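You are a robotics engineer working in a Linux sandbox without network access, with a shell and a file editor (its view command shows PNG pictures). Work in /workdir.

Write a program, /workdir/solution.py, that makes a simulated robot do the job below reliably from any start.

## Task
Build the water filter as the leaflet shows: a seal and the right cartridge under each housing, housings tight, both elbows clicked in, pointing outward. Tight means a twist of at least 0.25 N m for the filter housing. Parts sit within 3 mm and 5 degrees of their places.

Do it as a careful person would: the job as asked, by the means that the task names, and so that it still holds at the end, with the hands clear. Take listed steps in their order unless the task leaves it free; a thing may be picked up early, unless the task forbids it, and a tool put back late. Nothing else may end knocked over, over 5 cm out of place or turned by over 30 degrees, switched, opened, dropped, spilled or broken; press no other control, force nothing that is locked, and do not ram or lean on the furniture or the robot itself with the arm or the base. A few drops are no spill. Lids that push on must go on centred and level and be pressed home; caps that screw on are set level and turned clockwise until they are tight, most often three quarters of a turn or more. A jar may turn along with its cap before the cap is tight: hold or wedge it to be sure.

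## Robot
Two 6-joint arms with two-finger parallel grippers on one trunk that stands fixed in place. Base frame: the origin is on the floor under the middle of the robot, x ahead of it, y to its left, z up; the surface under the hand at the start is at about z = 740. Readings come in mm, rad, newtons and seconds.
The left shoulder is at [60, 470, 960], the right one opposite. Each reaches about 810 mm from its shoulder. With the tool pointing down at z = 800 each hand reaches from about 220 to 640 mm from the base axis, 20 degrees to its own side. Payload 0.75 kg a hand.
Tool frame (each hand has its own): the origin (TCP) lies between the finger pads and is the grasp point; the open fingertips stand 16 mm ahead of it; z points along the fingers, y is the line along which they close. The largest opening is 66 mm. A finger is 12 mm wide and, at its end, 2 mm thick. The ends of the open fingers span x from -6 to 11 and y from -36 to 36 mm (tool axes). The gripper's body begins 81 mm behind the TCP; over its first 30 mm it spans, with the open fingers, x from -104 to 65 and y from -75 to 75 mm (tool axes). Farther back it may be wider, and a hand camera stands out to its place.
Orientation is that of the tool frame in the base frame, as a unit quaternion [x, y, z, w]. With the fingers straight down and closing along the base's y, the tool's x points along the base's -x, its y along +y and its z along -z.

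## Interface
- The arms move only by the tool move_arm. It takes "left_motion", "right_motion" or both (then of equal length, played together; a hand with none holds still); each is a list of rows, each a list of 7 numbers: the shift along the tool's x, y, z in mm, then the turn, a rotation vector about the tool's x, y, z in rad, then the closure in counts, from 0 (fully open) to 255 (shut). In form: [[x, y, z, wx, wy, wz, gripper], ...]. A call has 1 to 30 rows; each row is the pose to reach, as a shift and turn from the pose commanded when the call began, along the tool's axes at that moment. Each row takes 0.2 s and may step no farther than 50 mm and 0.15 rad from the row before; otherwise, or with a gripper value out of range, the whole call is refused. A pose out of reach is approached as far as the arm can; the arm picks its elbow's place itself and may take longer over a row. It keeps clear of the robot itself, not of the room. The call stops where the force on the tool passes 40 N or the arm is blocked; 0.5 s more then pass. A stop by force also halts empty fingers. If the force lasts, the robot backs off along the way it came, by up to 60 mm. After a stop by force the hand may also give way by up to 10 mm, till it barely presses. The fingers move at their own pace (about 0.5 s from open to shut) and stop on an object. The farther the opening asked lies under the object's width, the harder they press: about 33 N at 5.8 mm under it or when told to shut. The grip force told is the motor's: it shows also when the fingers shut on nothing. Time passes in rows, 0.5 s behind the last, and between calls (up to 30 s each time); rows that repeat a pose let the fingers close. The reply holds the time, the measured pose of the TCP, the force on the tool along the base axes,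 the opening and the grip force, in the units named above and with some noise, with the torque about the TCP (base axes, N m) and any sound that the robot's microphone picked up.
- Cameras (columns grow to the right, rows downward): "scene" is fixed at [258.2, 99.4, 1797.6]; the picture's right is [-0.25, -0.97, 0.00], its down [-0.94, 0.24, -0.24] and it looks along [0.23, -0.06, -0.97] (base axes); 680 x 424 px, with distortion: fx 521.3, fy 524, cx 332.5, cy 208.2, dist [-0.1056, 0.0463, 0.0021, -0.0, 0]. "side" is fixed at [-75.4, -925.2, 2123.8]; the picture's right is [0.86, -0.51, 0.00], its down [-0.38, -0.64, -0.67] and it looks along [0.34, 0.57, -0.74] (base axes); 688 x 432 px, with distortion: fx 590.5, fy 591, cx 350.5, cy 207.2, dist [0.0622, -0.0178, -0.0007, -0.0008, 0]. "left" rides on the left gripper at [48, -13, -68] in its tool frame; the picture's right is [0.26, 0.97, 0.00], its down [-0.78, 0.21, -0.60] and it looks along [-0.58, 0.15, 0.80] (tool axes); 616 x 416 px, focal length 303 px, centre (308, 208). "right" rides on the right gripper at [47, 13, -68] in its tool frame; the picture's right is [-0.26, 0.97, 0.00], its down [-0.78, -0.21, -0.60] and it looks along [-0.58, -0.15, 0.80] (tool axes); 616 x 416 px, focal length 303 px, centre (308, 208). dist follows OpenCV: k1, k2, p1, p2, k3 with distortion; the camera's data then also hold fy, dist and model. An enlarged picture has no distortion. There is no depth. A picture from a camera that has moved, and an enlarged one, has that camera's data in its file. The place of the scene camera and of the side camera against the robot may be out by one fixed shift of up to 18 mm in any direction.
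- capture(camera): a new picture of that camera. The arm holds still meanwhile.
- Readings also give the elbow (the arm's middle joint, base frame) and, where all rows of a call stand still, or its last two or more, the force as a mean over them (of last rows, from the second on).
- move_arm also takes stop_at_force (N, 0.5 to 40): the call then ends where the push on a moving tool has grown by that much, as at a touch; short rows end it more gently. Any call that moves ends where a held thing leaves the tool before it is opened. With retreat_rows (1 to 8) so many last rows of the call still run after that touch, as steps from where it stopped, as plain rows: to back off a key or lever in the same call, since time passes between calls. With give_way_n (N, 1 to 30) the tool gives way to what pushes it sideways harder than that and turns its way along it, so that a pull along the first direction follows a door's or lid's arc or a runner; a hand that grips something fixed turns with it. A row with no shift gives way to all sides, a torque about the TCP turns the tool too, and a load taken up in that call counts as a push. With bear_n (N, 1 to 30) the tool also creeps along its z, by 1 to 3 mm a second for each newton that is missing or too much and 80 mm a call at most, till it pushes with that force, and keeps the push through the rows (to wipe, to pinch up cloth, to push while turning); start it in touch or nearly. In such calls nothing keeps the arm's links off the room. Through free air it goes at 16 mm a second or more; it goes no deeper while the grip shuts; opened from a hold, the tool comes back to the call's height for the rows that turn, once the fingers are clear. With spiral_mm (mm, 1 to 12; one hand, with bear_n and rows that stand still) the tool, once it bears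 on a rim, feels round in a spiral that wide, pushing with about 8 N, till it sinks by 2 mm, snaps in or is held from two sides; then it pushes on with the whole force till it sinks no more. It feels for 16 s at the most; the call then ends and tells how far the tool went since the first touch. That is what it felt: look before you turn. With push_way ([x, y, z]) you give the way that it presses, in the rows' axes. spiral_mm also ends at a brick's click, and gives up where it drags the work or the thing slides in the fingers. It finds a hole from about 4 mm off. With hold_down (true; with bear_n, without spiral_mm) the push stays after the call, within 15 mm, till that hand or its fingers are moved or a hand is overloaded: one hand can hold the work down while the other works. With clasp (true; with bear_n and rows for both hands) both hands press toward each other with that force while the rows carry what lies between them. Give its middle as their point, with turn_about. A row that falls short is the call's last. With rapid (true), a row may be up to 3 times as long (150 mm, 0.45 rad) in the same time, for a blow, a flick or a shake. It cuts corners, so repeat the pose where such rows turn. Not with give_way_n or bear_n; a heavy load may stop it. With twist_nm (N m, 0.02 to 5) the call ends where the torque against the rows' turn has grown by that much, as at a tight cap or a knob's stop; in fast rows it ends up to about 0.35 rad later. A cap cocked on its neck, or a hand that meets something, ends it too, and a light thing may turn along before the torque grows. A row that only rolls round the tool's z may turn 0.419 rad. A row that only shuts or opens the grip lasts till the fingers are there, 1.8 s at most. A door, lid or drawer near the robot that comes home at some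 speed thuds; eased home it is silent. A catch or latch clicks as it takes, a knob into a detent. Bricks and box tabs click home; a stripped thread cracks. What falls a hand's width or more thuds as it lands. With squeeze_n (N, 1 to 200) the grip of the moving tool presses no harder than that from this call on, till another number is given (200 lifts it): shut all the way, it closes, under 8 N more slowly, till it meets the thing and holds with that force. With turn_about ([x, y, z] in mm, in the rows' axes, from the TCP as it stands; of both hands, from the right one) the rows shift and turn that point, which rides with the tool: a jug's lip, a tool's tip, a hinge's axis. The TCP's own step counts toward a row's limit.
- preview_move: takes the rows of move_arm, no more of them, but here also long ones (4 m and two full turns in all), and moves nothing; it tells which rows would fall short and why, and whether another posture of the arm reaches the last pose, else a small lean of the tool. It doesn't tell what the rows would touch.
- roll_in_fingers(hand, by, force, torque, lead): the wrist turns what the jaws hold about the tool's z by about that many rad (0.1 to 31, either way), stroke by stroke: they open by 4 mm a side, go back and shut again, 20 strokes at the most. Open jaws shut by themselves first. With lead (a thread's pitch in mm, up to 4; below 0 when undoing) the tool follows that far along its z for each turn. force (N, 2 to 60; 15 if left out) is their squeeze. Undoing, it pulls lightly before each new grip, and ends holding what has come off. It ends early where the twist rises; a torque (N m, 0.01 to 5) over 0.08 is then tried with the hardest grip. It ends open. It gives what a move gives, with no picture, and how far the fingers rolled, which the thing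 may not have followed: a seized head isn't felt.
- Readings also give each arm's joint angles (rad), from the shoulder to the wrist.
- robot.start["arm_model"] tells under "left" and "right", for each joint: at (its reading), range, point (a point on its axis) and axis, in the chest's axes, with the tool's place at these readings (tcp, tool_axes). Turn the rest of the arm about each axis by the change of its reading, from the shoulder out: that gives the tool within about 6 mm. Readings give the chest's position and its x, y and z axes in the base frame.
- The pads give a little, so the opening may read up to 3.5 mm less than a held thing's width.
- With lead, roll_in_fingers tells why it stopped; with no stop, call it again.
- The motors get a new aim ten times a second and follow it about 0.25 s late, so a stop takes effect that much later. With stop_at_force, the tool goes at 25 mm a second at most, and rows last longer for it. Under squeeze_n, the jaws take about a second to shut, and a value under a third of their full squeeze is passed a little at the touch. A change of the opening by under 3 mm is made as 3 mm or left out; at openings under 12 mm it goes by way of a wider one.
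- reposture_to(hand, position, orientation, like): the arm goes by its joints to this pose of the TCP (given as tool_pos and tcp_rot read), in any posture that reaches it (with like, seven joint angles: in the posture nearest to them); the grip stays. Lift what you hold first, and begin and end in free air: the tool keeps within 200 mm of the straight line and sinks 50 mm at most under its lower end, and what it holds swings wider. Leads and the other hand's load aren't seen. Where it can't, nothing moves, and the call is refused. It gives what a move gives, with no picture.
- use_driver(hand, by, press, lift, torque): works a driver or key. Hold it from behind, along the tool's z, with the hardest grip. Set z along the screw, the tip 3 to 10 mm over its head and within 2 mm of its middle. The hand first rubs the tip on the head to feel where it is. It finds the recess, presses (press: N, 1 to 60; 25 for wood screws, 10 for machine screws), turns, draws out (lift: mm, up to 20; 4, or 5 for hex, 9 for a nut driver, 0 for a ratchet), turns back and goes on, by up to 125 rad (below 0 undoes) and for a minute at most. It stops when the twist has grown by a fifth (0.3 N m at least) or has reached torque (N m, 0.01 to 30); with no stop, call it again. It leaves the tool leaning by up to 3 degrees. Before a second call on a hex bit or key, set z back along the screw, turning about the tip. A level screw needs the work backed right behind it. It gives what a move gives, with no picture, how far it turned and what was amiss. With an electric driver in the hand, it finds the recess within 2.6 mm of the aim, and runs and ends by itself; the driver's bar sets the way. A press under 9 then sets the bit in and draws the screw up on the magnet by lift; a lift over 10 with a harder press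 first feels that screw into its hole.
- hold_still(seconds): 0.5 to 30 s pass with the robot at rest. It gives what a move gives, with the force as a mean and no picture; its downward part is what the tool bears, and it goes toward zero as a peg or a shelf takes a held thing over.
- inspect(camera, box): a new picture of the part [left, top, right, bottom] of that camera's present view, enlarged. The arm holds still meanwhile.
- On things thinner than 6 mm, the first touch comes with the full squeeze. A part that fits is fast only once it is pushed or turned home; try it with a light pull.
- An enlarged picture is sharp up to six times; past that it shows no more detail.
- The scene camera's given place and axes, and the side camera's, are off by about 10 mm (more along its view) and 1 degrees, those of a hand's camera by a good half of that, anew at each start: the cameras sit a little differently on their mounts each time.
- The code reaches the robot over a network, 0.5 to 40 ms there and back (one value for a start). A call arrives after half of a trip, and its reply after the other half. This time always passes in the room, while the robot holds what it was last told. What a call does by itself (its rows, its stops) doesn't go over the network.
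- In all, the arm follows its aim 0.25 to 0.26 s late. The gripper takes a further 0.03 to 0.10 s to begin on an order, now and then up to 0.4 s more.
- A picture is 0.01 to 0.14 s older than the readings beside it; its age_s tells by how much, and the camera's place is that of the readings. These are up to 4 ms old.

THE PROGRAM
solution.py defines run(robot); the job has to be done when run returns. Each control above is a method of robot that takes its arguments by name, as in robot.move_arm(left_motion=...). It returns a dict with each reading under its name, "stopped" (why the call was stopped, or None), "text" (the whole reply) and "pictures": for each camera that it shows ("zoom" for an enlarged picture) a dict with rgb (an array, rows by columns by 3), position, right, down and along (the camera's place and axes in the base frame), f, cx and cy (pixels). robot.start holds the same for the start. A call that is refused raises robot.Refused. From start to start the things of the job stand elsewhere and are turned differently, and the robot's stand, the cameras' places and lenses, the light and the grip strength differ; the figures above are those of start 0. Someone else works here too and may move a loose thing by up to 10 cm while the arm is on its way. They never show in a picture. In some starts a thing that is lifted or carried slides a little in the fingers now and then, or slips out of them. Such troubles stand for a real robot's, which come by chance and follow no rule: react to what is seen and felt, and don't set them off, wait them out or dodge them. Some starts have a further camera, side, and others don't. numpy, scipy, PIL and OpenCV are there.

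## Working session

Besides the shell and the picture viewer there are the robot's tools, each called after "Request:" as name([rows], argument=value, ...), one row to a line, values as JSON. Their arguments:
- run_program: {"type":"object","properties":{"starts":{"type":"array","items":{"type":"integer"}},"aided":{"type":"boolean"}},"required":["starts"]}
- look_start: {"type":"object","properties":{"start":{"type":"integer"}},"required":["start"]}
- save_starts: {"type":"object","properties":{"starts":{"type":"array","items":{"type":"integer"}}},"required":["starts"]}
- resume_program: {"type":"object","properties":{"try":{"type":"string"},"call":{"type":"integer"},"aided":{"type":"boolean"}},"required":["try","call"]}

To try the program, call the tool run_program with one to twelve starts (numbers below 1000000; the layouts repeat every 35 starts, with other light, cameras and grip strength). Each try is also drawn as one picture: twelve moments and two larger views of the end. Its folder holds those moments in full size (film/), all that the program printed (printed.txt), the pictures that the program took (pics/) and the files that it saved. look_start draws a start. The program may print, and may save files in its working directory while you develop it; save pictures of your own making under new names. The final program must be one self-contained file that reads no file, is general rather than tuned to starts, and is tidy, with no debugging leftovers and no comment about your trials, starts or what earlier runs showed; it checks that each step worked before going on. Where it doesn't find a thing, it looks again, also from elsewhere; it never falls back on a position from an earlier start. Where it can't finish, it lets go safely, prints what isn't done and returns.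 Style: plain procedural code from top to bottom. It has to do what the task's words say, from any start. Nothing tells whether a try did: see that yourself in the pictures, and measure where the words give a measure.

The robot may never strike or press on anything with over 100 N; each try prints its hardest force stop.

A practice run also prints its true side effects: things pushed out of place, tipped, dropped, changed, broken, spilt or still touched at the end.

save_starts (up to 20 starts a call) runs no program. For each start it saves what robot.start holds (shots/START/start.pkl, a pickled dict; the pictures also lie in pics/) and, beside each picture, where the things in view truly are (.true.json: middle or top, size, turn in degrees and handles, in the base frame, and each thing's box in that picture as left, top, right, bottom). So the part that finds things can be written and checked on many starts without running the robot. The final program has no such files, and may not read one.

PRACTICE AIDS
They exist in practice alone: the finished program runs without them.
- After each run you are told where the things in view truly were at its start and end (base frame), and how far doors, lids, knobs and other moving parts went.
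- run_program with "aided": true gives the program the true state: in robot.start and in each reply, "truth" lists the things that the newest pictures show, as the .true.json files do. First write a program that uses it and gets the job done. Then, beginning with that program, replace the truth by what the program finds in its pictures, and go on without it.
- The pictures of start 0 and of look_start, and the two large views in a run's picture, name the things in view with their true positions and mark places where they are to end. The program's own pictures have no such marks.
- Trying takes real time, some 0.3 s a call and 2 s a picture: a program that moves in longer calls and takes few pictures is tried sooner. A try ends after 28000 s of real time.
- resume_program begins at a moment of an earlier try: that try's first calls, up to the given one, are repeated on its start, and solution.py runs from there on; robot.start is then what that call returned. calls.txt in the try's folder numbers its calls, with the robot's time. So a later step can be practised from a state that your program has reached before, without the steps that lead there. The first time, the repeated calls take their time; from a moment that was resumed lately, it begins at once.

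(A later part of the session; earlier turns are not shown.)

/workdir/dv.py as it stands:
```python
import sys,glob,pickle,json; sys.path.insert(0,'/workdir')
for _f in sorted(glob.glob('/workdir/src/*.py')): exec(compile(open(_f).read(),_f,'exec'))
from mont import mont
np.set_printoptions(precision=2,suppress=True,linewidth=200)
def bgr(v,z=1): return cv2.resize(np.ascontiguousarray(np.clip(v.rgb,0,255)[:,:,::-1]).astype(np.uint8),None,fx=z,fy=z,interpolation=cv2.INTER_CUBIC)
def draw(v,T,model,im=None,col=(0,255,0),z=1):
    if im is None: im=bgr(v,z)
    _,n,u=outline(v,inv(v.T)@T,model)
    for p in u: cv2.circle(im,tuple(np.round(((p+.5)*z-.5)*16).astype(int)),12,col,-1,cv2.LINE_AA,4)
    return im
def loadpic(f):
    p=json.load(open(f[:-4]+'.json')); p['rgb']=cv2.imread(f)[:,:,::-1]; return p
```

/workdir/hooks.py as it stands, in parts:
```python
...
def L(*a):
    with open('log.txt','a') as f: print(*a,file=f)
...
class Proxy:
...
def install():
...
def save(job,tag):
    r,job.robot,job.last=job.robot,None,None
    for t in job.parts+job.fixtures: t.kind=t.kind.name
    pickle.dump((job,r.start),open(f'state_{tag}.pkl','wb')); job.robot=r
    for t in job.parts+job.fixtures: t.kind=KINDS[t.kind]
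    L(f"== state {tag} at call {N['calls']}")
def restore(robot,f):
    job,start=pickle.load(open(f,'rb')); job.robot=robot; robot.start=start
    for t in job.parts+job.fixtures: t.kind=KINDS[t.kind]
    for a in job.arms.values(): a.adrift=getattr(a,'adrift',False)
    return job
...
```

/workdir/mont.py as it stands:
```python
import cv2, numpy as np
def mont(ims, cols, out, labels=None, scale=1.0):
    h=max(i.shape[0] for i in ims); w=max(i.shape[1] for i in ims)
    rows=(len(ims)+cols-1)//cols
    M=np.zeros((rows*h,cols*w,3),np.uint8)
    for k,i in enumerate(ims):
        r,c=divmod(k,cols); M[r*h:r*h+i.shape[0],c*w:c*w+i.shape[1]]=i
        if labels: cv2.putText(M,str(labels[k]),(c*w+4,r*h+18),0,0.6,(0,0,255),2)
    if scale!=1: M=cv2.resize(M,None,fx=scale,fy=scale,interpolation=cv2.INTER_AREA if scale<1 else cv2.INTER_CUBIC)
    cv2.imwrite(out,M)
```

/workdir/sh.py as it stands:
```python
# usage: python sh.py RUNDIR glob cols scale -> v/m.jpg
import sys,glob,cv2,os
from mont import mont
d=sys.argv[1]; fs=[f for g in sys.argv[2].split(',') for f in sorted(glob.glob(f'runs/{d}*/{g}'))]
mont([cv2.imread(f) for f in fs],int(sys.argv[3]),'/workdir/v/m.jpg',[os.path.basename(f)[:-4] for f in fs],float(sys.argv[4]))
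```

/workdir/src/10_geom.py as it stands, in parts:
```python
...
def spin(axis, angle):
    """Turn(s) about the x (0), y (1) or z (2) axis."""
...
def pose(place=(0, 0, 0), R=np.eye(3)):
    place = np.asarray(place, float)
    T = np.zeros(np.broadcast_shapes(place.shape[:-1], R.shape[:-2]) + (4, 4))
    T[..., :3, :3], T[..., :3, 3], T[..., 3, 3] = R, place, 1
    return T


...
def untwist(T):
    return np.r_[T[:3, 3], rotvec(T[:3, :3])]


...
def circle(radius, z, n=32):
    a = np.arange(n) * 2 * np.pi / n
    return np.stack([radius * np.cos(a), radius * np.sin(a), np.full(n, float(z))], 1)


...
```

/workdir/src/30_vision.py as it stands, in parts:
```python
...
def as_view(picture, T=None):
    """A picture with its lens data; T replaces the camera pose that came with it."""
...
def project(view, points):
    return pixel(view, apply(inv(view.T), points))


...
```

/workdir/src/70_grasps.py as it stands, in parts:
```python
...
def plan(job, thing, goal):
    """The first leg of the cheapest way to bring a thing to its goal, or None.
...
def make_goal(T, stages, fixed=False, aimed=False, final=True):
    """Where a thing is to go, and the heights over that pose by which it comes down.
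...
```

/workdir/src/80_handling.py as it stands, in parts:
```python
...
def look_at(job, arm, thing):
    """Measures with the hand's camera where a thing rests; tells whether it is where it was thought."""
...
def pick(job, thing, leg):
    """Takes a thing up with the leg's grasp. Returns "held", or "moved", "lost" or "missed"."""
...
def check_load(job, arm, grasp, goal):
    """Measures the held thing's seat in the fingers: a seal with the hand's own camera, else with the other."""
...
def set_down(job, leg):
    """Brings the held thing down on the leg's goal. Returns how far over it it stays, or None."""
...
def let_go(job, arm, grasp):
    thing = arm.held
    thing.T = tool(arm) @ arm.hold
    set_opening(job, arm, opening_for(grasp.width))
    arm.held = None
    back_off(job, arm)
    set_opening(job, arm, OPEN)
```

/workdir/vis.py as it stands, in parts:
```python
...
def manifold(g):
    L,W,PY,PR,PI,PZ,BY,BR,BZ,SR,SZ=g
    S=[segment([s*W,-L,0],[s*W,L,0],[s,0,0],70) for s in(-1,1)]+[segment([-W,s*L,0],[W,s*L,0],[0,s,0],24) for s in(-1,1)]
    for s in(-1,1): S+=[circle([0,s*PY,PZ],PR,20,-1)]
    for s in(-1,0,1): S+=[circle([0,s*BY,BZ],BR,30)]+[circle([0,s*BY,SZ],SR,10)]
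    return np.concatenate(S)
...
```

View /workdir/v/m.jpg

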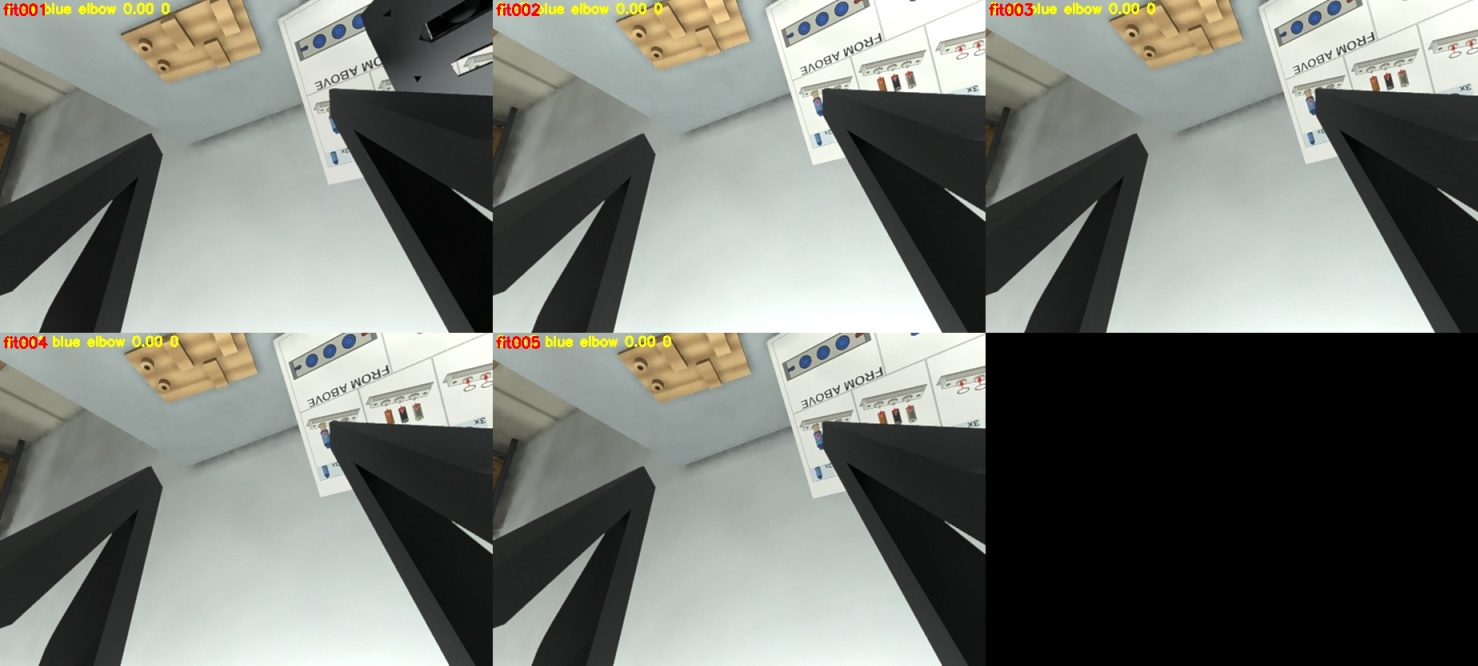

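```bash
cd /workdir && wc -l runs/024_start0/calls.txt runs/025_start0/calls.txt; diff <(cut -c1-60 runs/024_start0/calls.txt) <(cut -c1-60 runs/025_start0/calls.txt) | head -30; tail -16 runs/025_start0/calls.txt; grep -n "state\|plan " runs/024_start0/log.txt
```

```text
  472 runs/024_start0/calls.txt
  485 runs/025_start0/calls.txt
  957 total
216,268c216,268
< 216 331.1 s move_arm
< 217 332.0 s move_arm
< 218 332.1 s inspect
< 219 333.1 s move_arm
< 220 334.1 s move_arm
< 221 335.1 s move_arm
< 222 336.0 s move_arm
< 223 336.9 s move_arm
< 224 337.9 s move_arm
< 225 338.8 s move_arm
< 226 339.7 s move_arm
< 227 340.7 s move_arm
< 228 340.7 s inspect
< 229 341.7 s move_arm
< 230 342.7 s move_arm
< 231 343.8 s move_arm
< 232 344.7 s move_arm
< 233 346.3 s move_arm
< 234 347.6 s move_arm
< 235 349.4 s move_arm
< 236 350.5 s move_arm
< 237 356.8 s move_arm
< 238 359.1 s move_arm
< 239 362.3 s move_arm
< 240 363.2 s move_arm
< 241 364.1 s move_arm
< 242 365.1 s move_arm
< 243 366.0 s move_arm
< 244 367.0 s move_arm
470 828.9 s move_arm
471 830.1 s move_arm
472 830.8 s move_arm
473 832.8 s move_arm
474 833.6 s move_arm
475 834.4 s move_arm
476 834.4 s capture
477 841.4 s move_arm
478 842.4 s move_arm
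479 842.4 s capture
480 844.3 s move_arm
481 844.3 s capture
482 846.2 s move_arm
483 846.2 s capture
484 848.1 s move_arm
485 848.2 s capture
1:plan c0 t0 housing [582.06  68.   768.39] lean 91 left tilt 70 w 55.2 roll True cost 6.4 to [478.47 -83.85 791.  ] final True
53:== state h-85 at call 87
54:plan c87 t497 housing [565.06 262.41 804.88] lean 0 left tilt 30 w 55.2 roll False cost 0.5 to [478.52   1.15 791.  ] final True
114:== state h0 at call 187
115:plan c187 t707 housing [588.44 403.82 767.98] lean 91 left tilt 50 w 55.2 roll False cost 1.4 to [478.57  86.15 791.  ] final True
167:== state h85 at call 275
```

View /workdir/runs/025_start0/film.png

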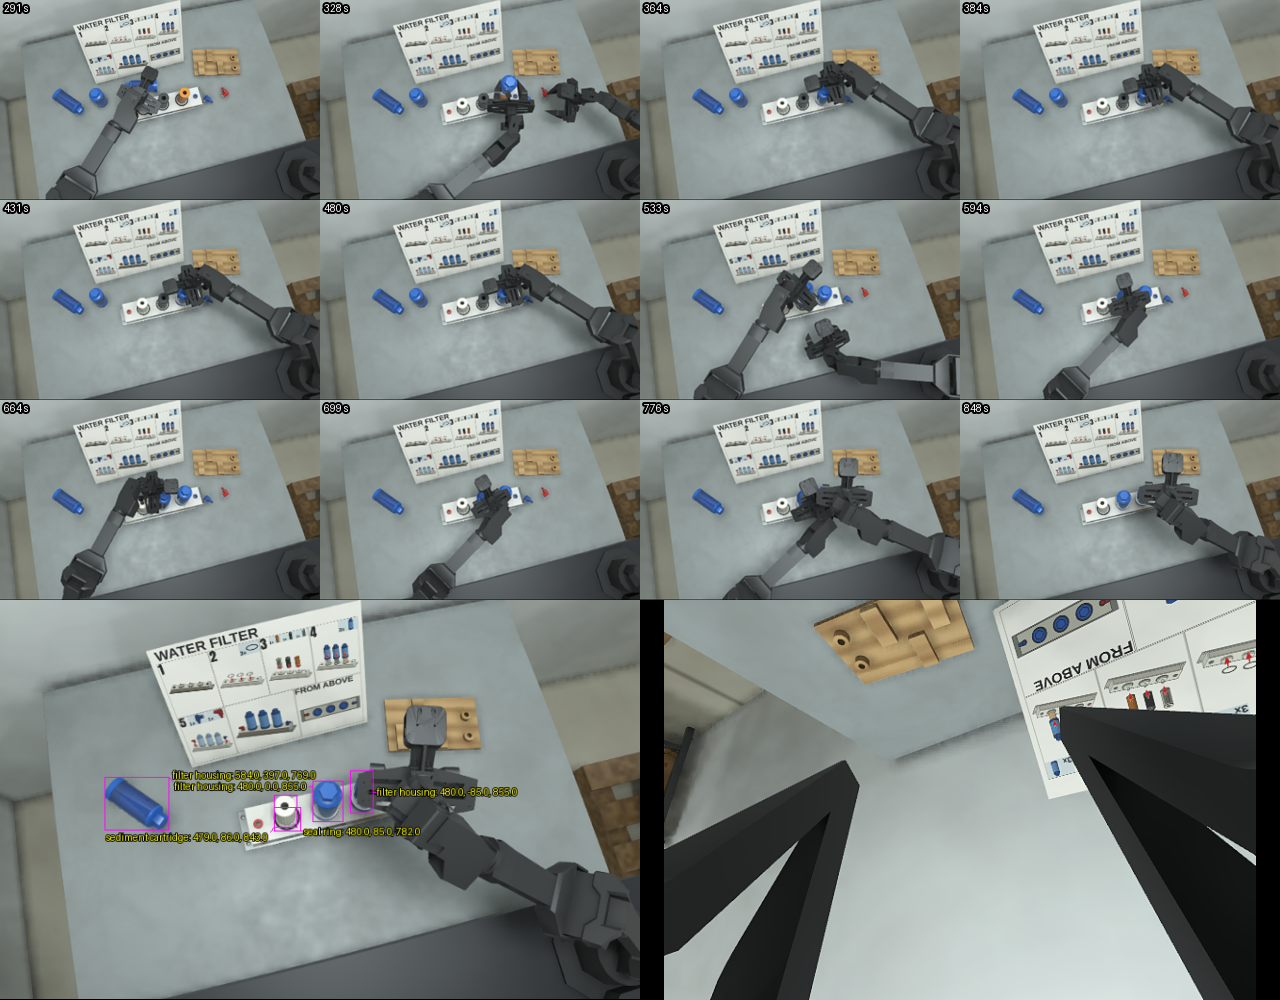

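```bash
cd /workdir && cat > solution.py <<'EOF'
import sys; sys.path.insert(0,'/workdir')
import hooks,dv
hooks.install()
from hooks import *
from dv import *
def move(job,thing,goal):
    for k in range(5):
        leg=plan(job,thing,goal)
        r=pick(job,thing,leg); assert r!='lost'
        if r!='held': continue
        assert set_down(job,leg) is not None
        if leg.goal.final: return leg
        let_go(job,leg.arm,leg.grasp); look_at(job,leg.arm,thing)
def run(robot):
    LIMIT[0]=200; robot=Proxy(robot); job=restore(robot,'/workdir/runs/012_start0/state_cal.pkl'); M=job.manifold.T
    job.parts+=[Record(kind=HOUSING,T=M@pose([0,y,4])) for y in (-85,0,85)]
    e=[p for p in job.parts if p.kind is ELBOWS[1]][0]
    goal=make_goal(M@pose([0,-148,1.5],spin(2,-np.pi/2)),(45,22,0),aimed=True)
    leg=move(job,e,goal); arm=leg.arm
    L('hold',robot.hold_still(seconds=0.5)['right_wrist_force'])
    check_load(job,arm,leg.grasp,goal); L('elbow in M',untwist(inv(M)@e.T)*[1,1,1,57,57,57])
    job.grasp=leg.grasp
    save(job,'e1')
EOF
```

```text
(no output)
```

Request:
resume_program(try="012_start0", call=37, aided=true)

```text
start 0: the program crashed; ended at 196 s after 61 calls; force stops 0; side effects: none; picture: runs/026_start0/film.png
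truly, at the start (base frame, mm): seal ring middle [608.0, -218.0, 760.0], turned -101.0 degrees; sediment cartridge middle [345.0, 411.0, 791.0], turned 98.0 degrees; seal ring middle [590.0, -307.0, 760.0], turned -101.0 degrees; carbon cartridge middle [299.0, 122.0, 791.0], turned 134.0 degrees; seal ring middle [661.0, -274.0, 760.0], turned -101.0 degrees; softener cartridge middle [462.0, 309.0, 791.0], turned 166.0 degrees; filter housing middle [585.0, 73.0, 769.0], turned 110.0 degrees; filter housing middle [566.0, 261.0, 811.0], turned -72.0 degrees; filter housing middle [584.0, 397.0, 769.0], turned -106.0 degrees; red elbow middle [475.0, -287.0, 749.0], turned -68.0 degrees; blue elbow middle [454.0, -206.0, 750.0], turned 124.0 degrees; parts board middle [625.0, -300.0, 750.0], turned -101.0 degrees; leaflet middle [754.0, 63.0, 873.0], turned -88.0 degrees
truly, at the end (base frame, mm): seal ring middle [608.0, -218.0, 760.0], turned -101.0 degrees; sediment cartridge middle [345.0, 411.0, 791.0], turned 98.0 degrees; seal ring middle [590.0, -307.0, 760.0], turned -101.0 degrees; carbon cartridge middle [299.0, 122.0, 791.0], turned 134.0 degrees; seal ring middle [661.0, -274.0, 760.0], turned -101.0 degrees; softener cartridge middle [462.0, 309.0, 791.0], turned 166.0 degrees; filter housing middle [585.0, 73.0, 769.0], turned 110.0 degrees; filter housing middle [566.0, 261.0, 811.0], turned -72.0 degrees; filter housing middle [584.0, 397.0, 769.0], turned -106.0 degrees; red elbow middle [475.0, -287.0, 749.0], turned -68.0 degrees; blue elbow middle [237.0, -214.0, 749.0], turned 150.0 degrees; parts board middle [625.0, -300.0, 750.0], turned -101.0 degrees
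Traceback (most recent call last):
  File "solution.py", line 19, in run
    leg=move(job,e,goal); arm=leg.arm
                              ^^^^^^^
AttributeError: 'NoneType' object has no attribute 'arm'
```

```bash
cd /workdir && cat runs/026_start0/log.txt; python sh.py 026 'fit*.jpg' 3 0.8
```

```text
plan c0 t0 blue elbow [ 459.33 -203.77  748.57] lean 90 right tilt 90 w 43.7 roll False cost 14.6 to [ 240.98 -222.39  749.5 ] final False
  fit1 c2 blue elbow share 0.99 n 138 moved [ 0.52 -0.27  0.95] [ 5.8  1.5 -1.9] lean 88.0 | est [ 452.78 -203.9   749.79] true-est [ 1.22 -2.1   0.21] tilt 90 yaw 124.0
  glide c9 short 1.3 [-1.2   0.34 -0.97 -0.13  0.1   0.12] trim [ 0. -1. -7.  0. -1. -1.]
  opening c10 0.0 -> 42.9 32.8
 pick c11 held
   # 14 None ["left hand out of reach, approached as far as the arm can: row 5 (row 5: the arm would meet the robot's body; short by 4.0 mm and 0.0 rad)"]
  look_out c14 True [-172.89  168.05  104.94]
  close_view zoom 4.0 manifold share 0.00 n 0 [0. 0. 0. 0. 0. 0.]
  fit2 c15 blue elbow share 0.00 n 0 moved [ 0.06 -0.04  0.18] [0.  0.1 0. ] lean 89.9 | est [ 235.46 -213.4   784.02] true-est [ 1.54 -1.6   0.98] tilt 91 yaw 151.0
  glide c22 short 2.7 [ 0.69  0.04 -2.73 -0.14 -0.02 -0.24] trim [-2. -4. -4. -7.  0.  2.]
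 set_down c22 -0.2667820028527368
  opening c23 57.7 -> 57.7 0.0
  opening c25 66.0 -> 65.8 0.0
  fit3 c26 blue elbow share 0.92 n 128 moved [-2.34  1.73 -2.7 ] [-1.8 -3.   0.4] lean 90.0 | est [ 234.09 -211.43  746.35] true-est [ 2.91 -2.57  2.65] tilt 90 yaw 150.0
plan c26 t146 blue elbow [ 240.45 -208.29  746.57] lean 90 right tilt 90 w 34 roll False cost 13.0 to [ 240.98 -222.39  749.5 ] final False
  fit4 c30 blue elbow share 0.85 n 119 moved [ 2.38 -0.93  0.5 ] [-0.4  0.2  0. ] lean 90.4 | est [ 236.48 -212.36  746.88] true-est [ 0.52 -1.64  2.12] tilt 90 yaw 150.0
   # 36 None ["right hand out of reach, approached as far as the arm can: row 2 (row 2: the arm would meet the robot's body; short by 4.0 mm and 0.0 rad)"]
   # 37 None ["right hand out of reach, approached as far as the arm can: row 1 (row 1: the arm would meet the robot's body; short by 4.0 mm and 0.0 rad)"]
  glide c37 short 9.8 [ 0.34  0.02 -9.82  0.16 -0.19  0.1 ] trim [-5.  2. -5. -5. -2. -1.]
  opening c38 48.0 -> 47.8 0.1
 pick c39 missed
plan c39 t169 blue elbow [ 242.83 -209.23  747.06] lean 90 right tilt 90 w 34 roll False cost 12.8 to [ 240.98 -222.39  749.5 ] final False
  opening c40 66.0 -> 65.8 0.1
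  fit5 c42 blue elbow share 0.91 n 129 moved [-0.46 -0.2   1.14] [-0.7  1.1 -0.3] lean 91.6 | est [ 236.   -212.54  748.19] true-est [ 1.   -1.46  0.81] tilt 90 yaw 150.0
   # 49 None ["right hand out of reach, approached as far as the arm can: row 1 (row 1: the arm would meet the robot's body; short by 3.0 mm and 0.0 rad)"]
  glide c49 short 9.2 [ 0.51 -1.66 -9.14 -0.2   0.11 -0.2 ] trim [ -6.  30.   0.  -7. -39.  -1.]
  opening c50 48.0 -> 47.8 0.1
 pick c51 missed
plan c51 t182 blue elbow [ 242.37 -209.43  748.21] lean 92 right tilt 60 w 34 roll False cost 6.4 to [ 478.44 -146.85  781.5 ] final True
  opening c52 66.0 -> 65.8 0.1
  fit6 c54 blue elbow share 0.96 n 136 moved [-0.05 -1.08 -1.53] [-1.6 -1.1 -0.3] lean 92.5 | est [ 235.93 -213.59  746.63] true-est [ 1.07 -0.41  2.37] tilt 90 yaw 150.0
 pick c54 moved
plan c54 t186 blue elbow [ 242.32 -210.51  746.68] lean 92 right tilt 90 w 43.7 roll False cost 14.2 to [ 231.52 -214.    749.5 ] final False
  fit7 c56 blue elbow share 0.92 n 132 moved [-0.58  1.18  0.37] [-0.1  2.9  0.7] lean 94.0 | est [ 235.4  -212.49  747.32] true-est [ 1.6  -1.51  1.68] tilt 90 yaw 150.0
  glide c59 short 37.1 [  0.51  -3.47 -36.96   0.01  -0.18   0.09] trim [ -6.  33.  -2.  -2. -37.  -0.]
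  opening c60 57.7 -> 57.7 0.0
 pick c61 missed
```

View /workdir/v/m.jpg

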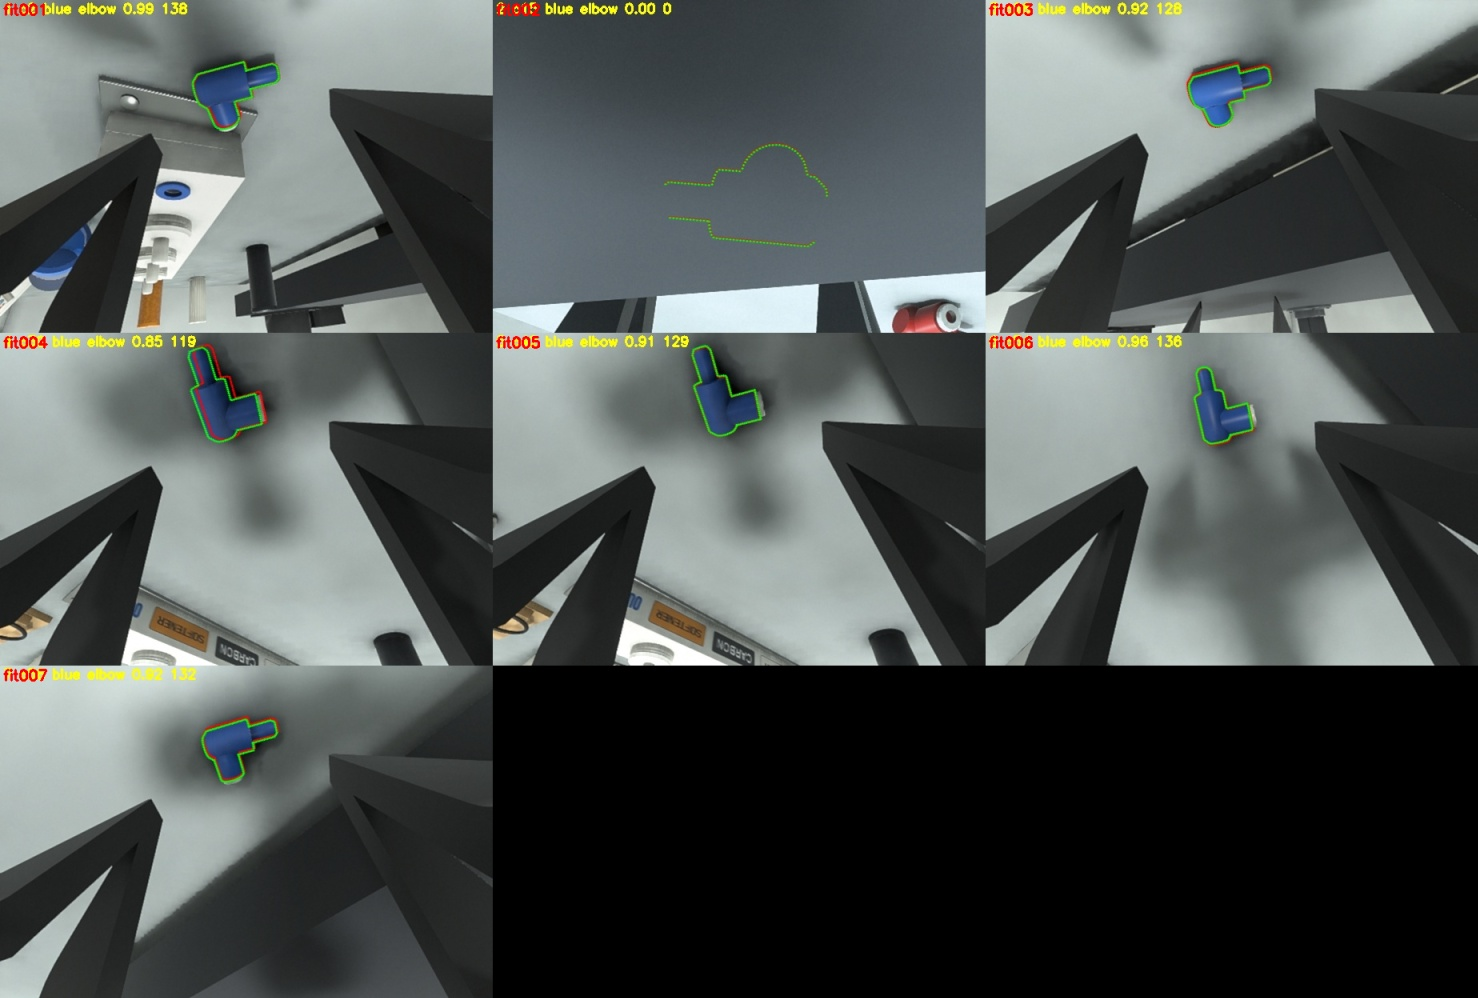

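View /workdir/start0/pics/000_side.png

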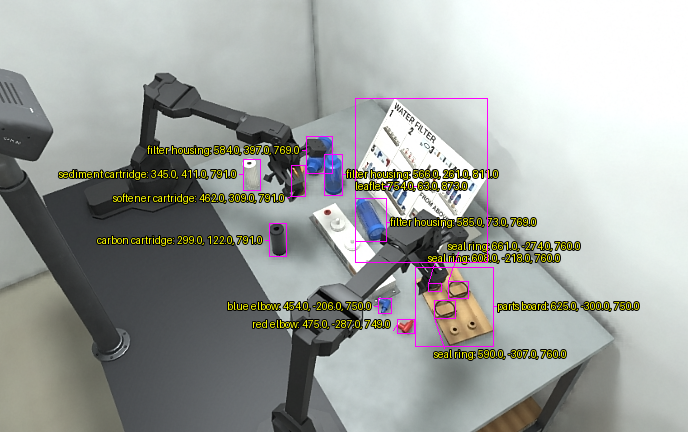

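View /workdir/runs/026_start0/film.png

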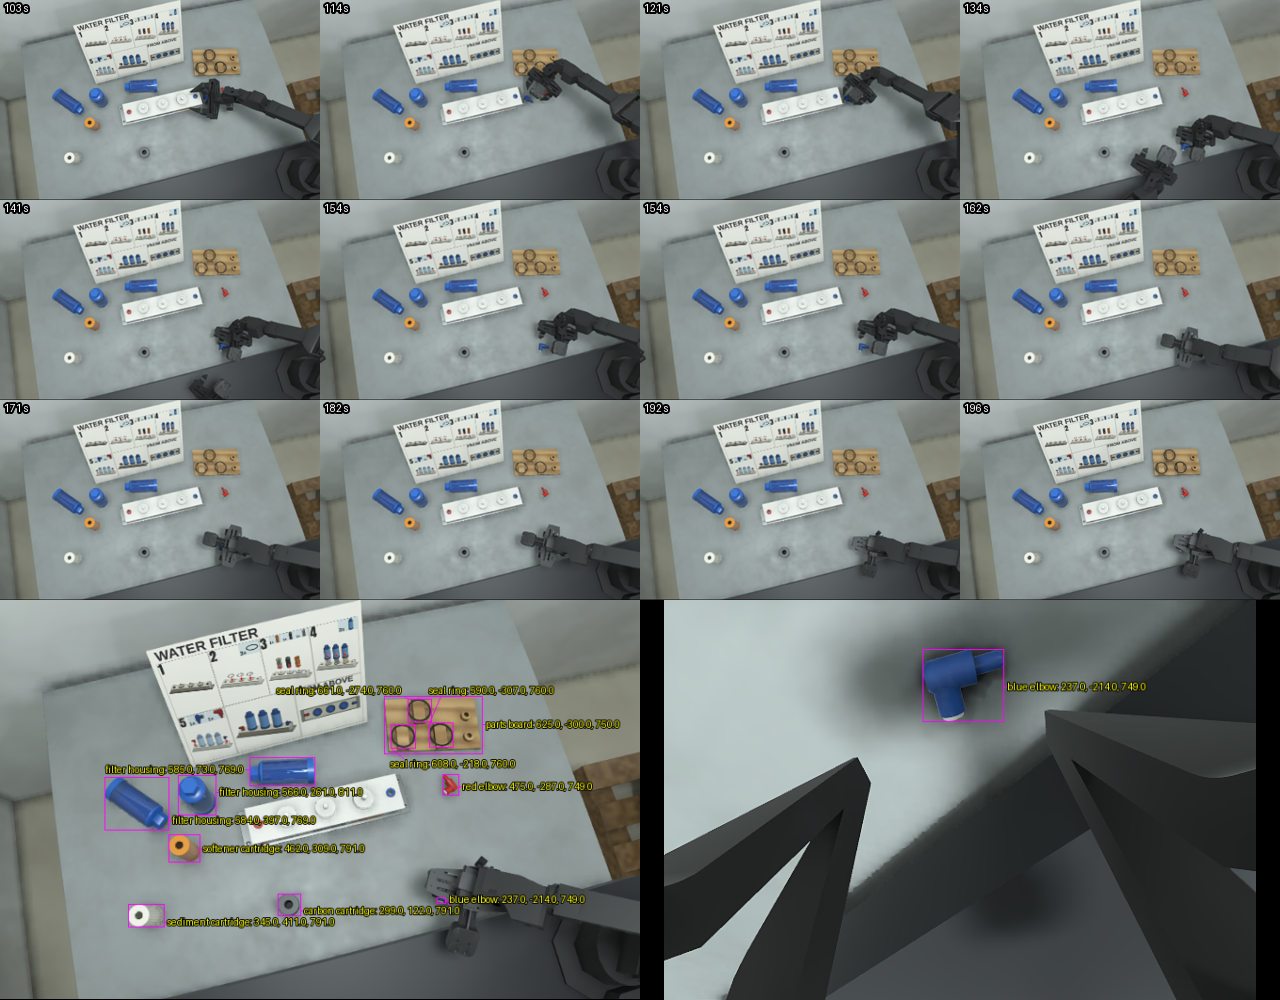

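```bash
cd /workdir && cat > t17.py <<'EOF'
from dv import *
ims=[]
for s in (0,):
  st=pickle.load(open(f'shots/{s}/start.pkl','rb'))
  for cam in ('scene','side'):
    v=as_view(st['pictures'][cam]); im=bgr(v,2)
    for (x,z,c) in ((160,840,(0,0,255)),(180,820,(0,255,0)),(140,860,(255,0,0))):
        for u in project(v,np.array([[x,y,z] for y in range(-700,701,50)],float)): cv2.circle(im,tuple((u*2).astype(int).tolist()),2,c,-1)
    ims.append(im)
mont(ims,1,'v/a.png')
EOF
python t17.py
```

```text
(no output)
```

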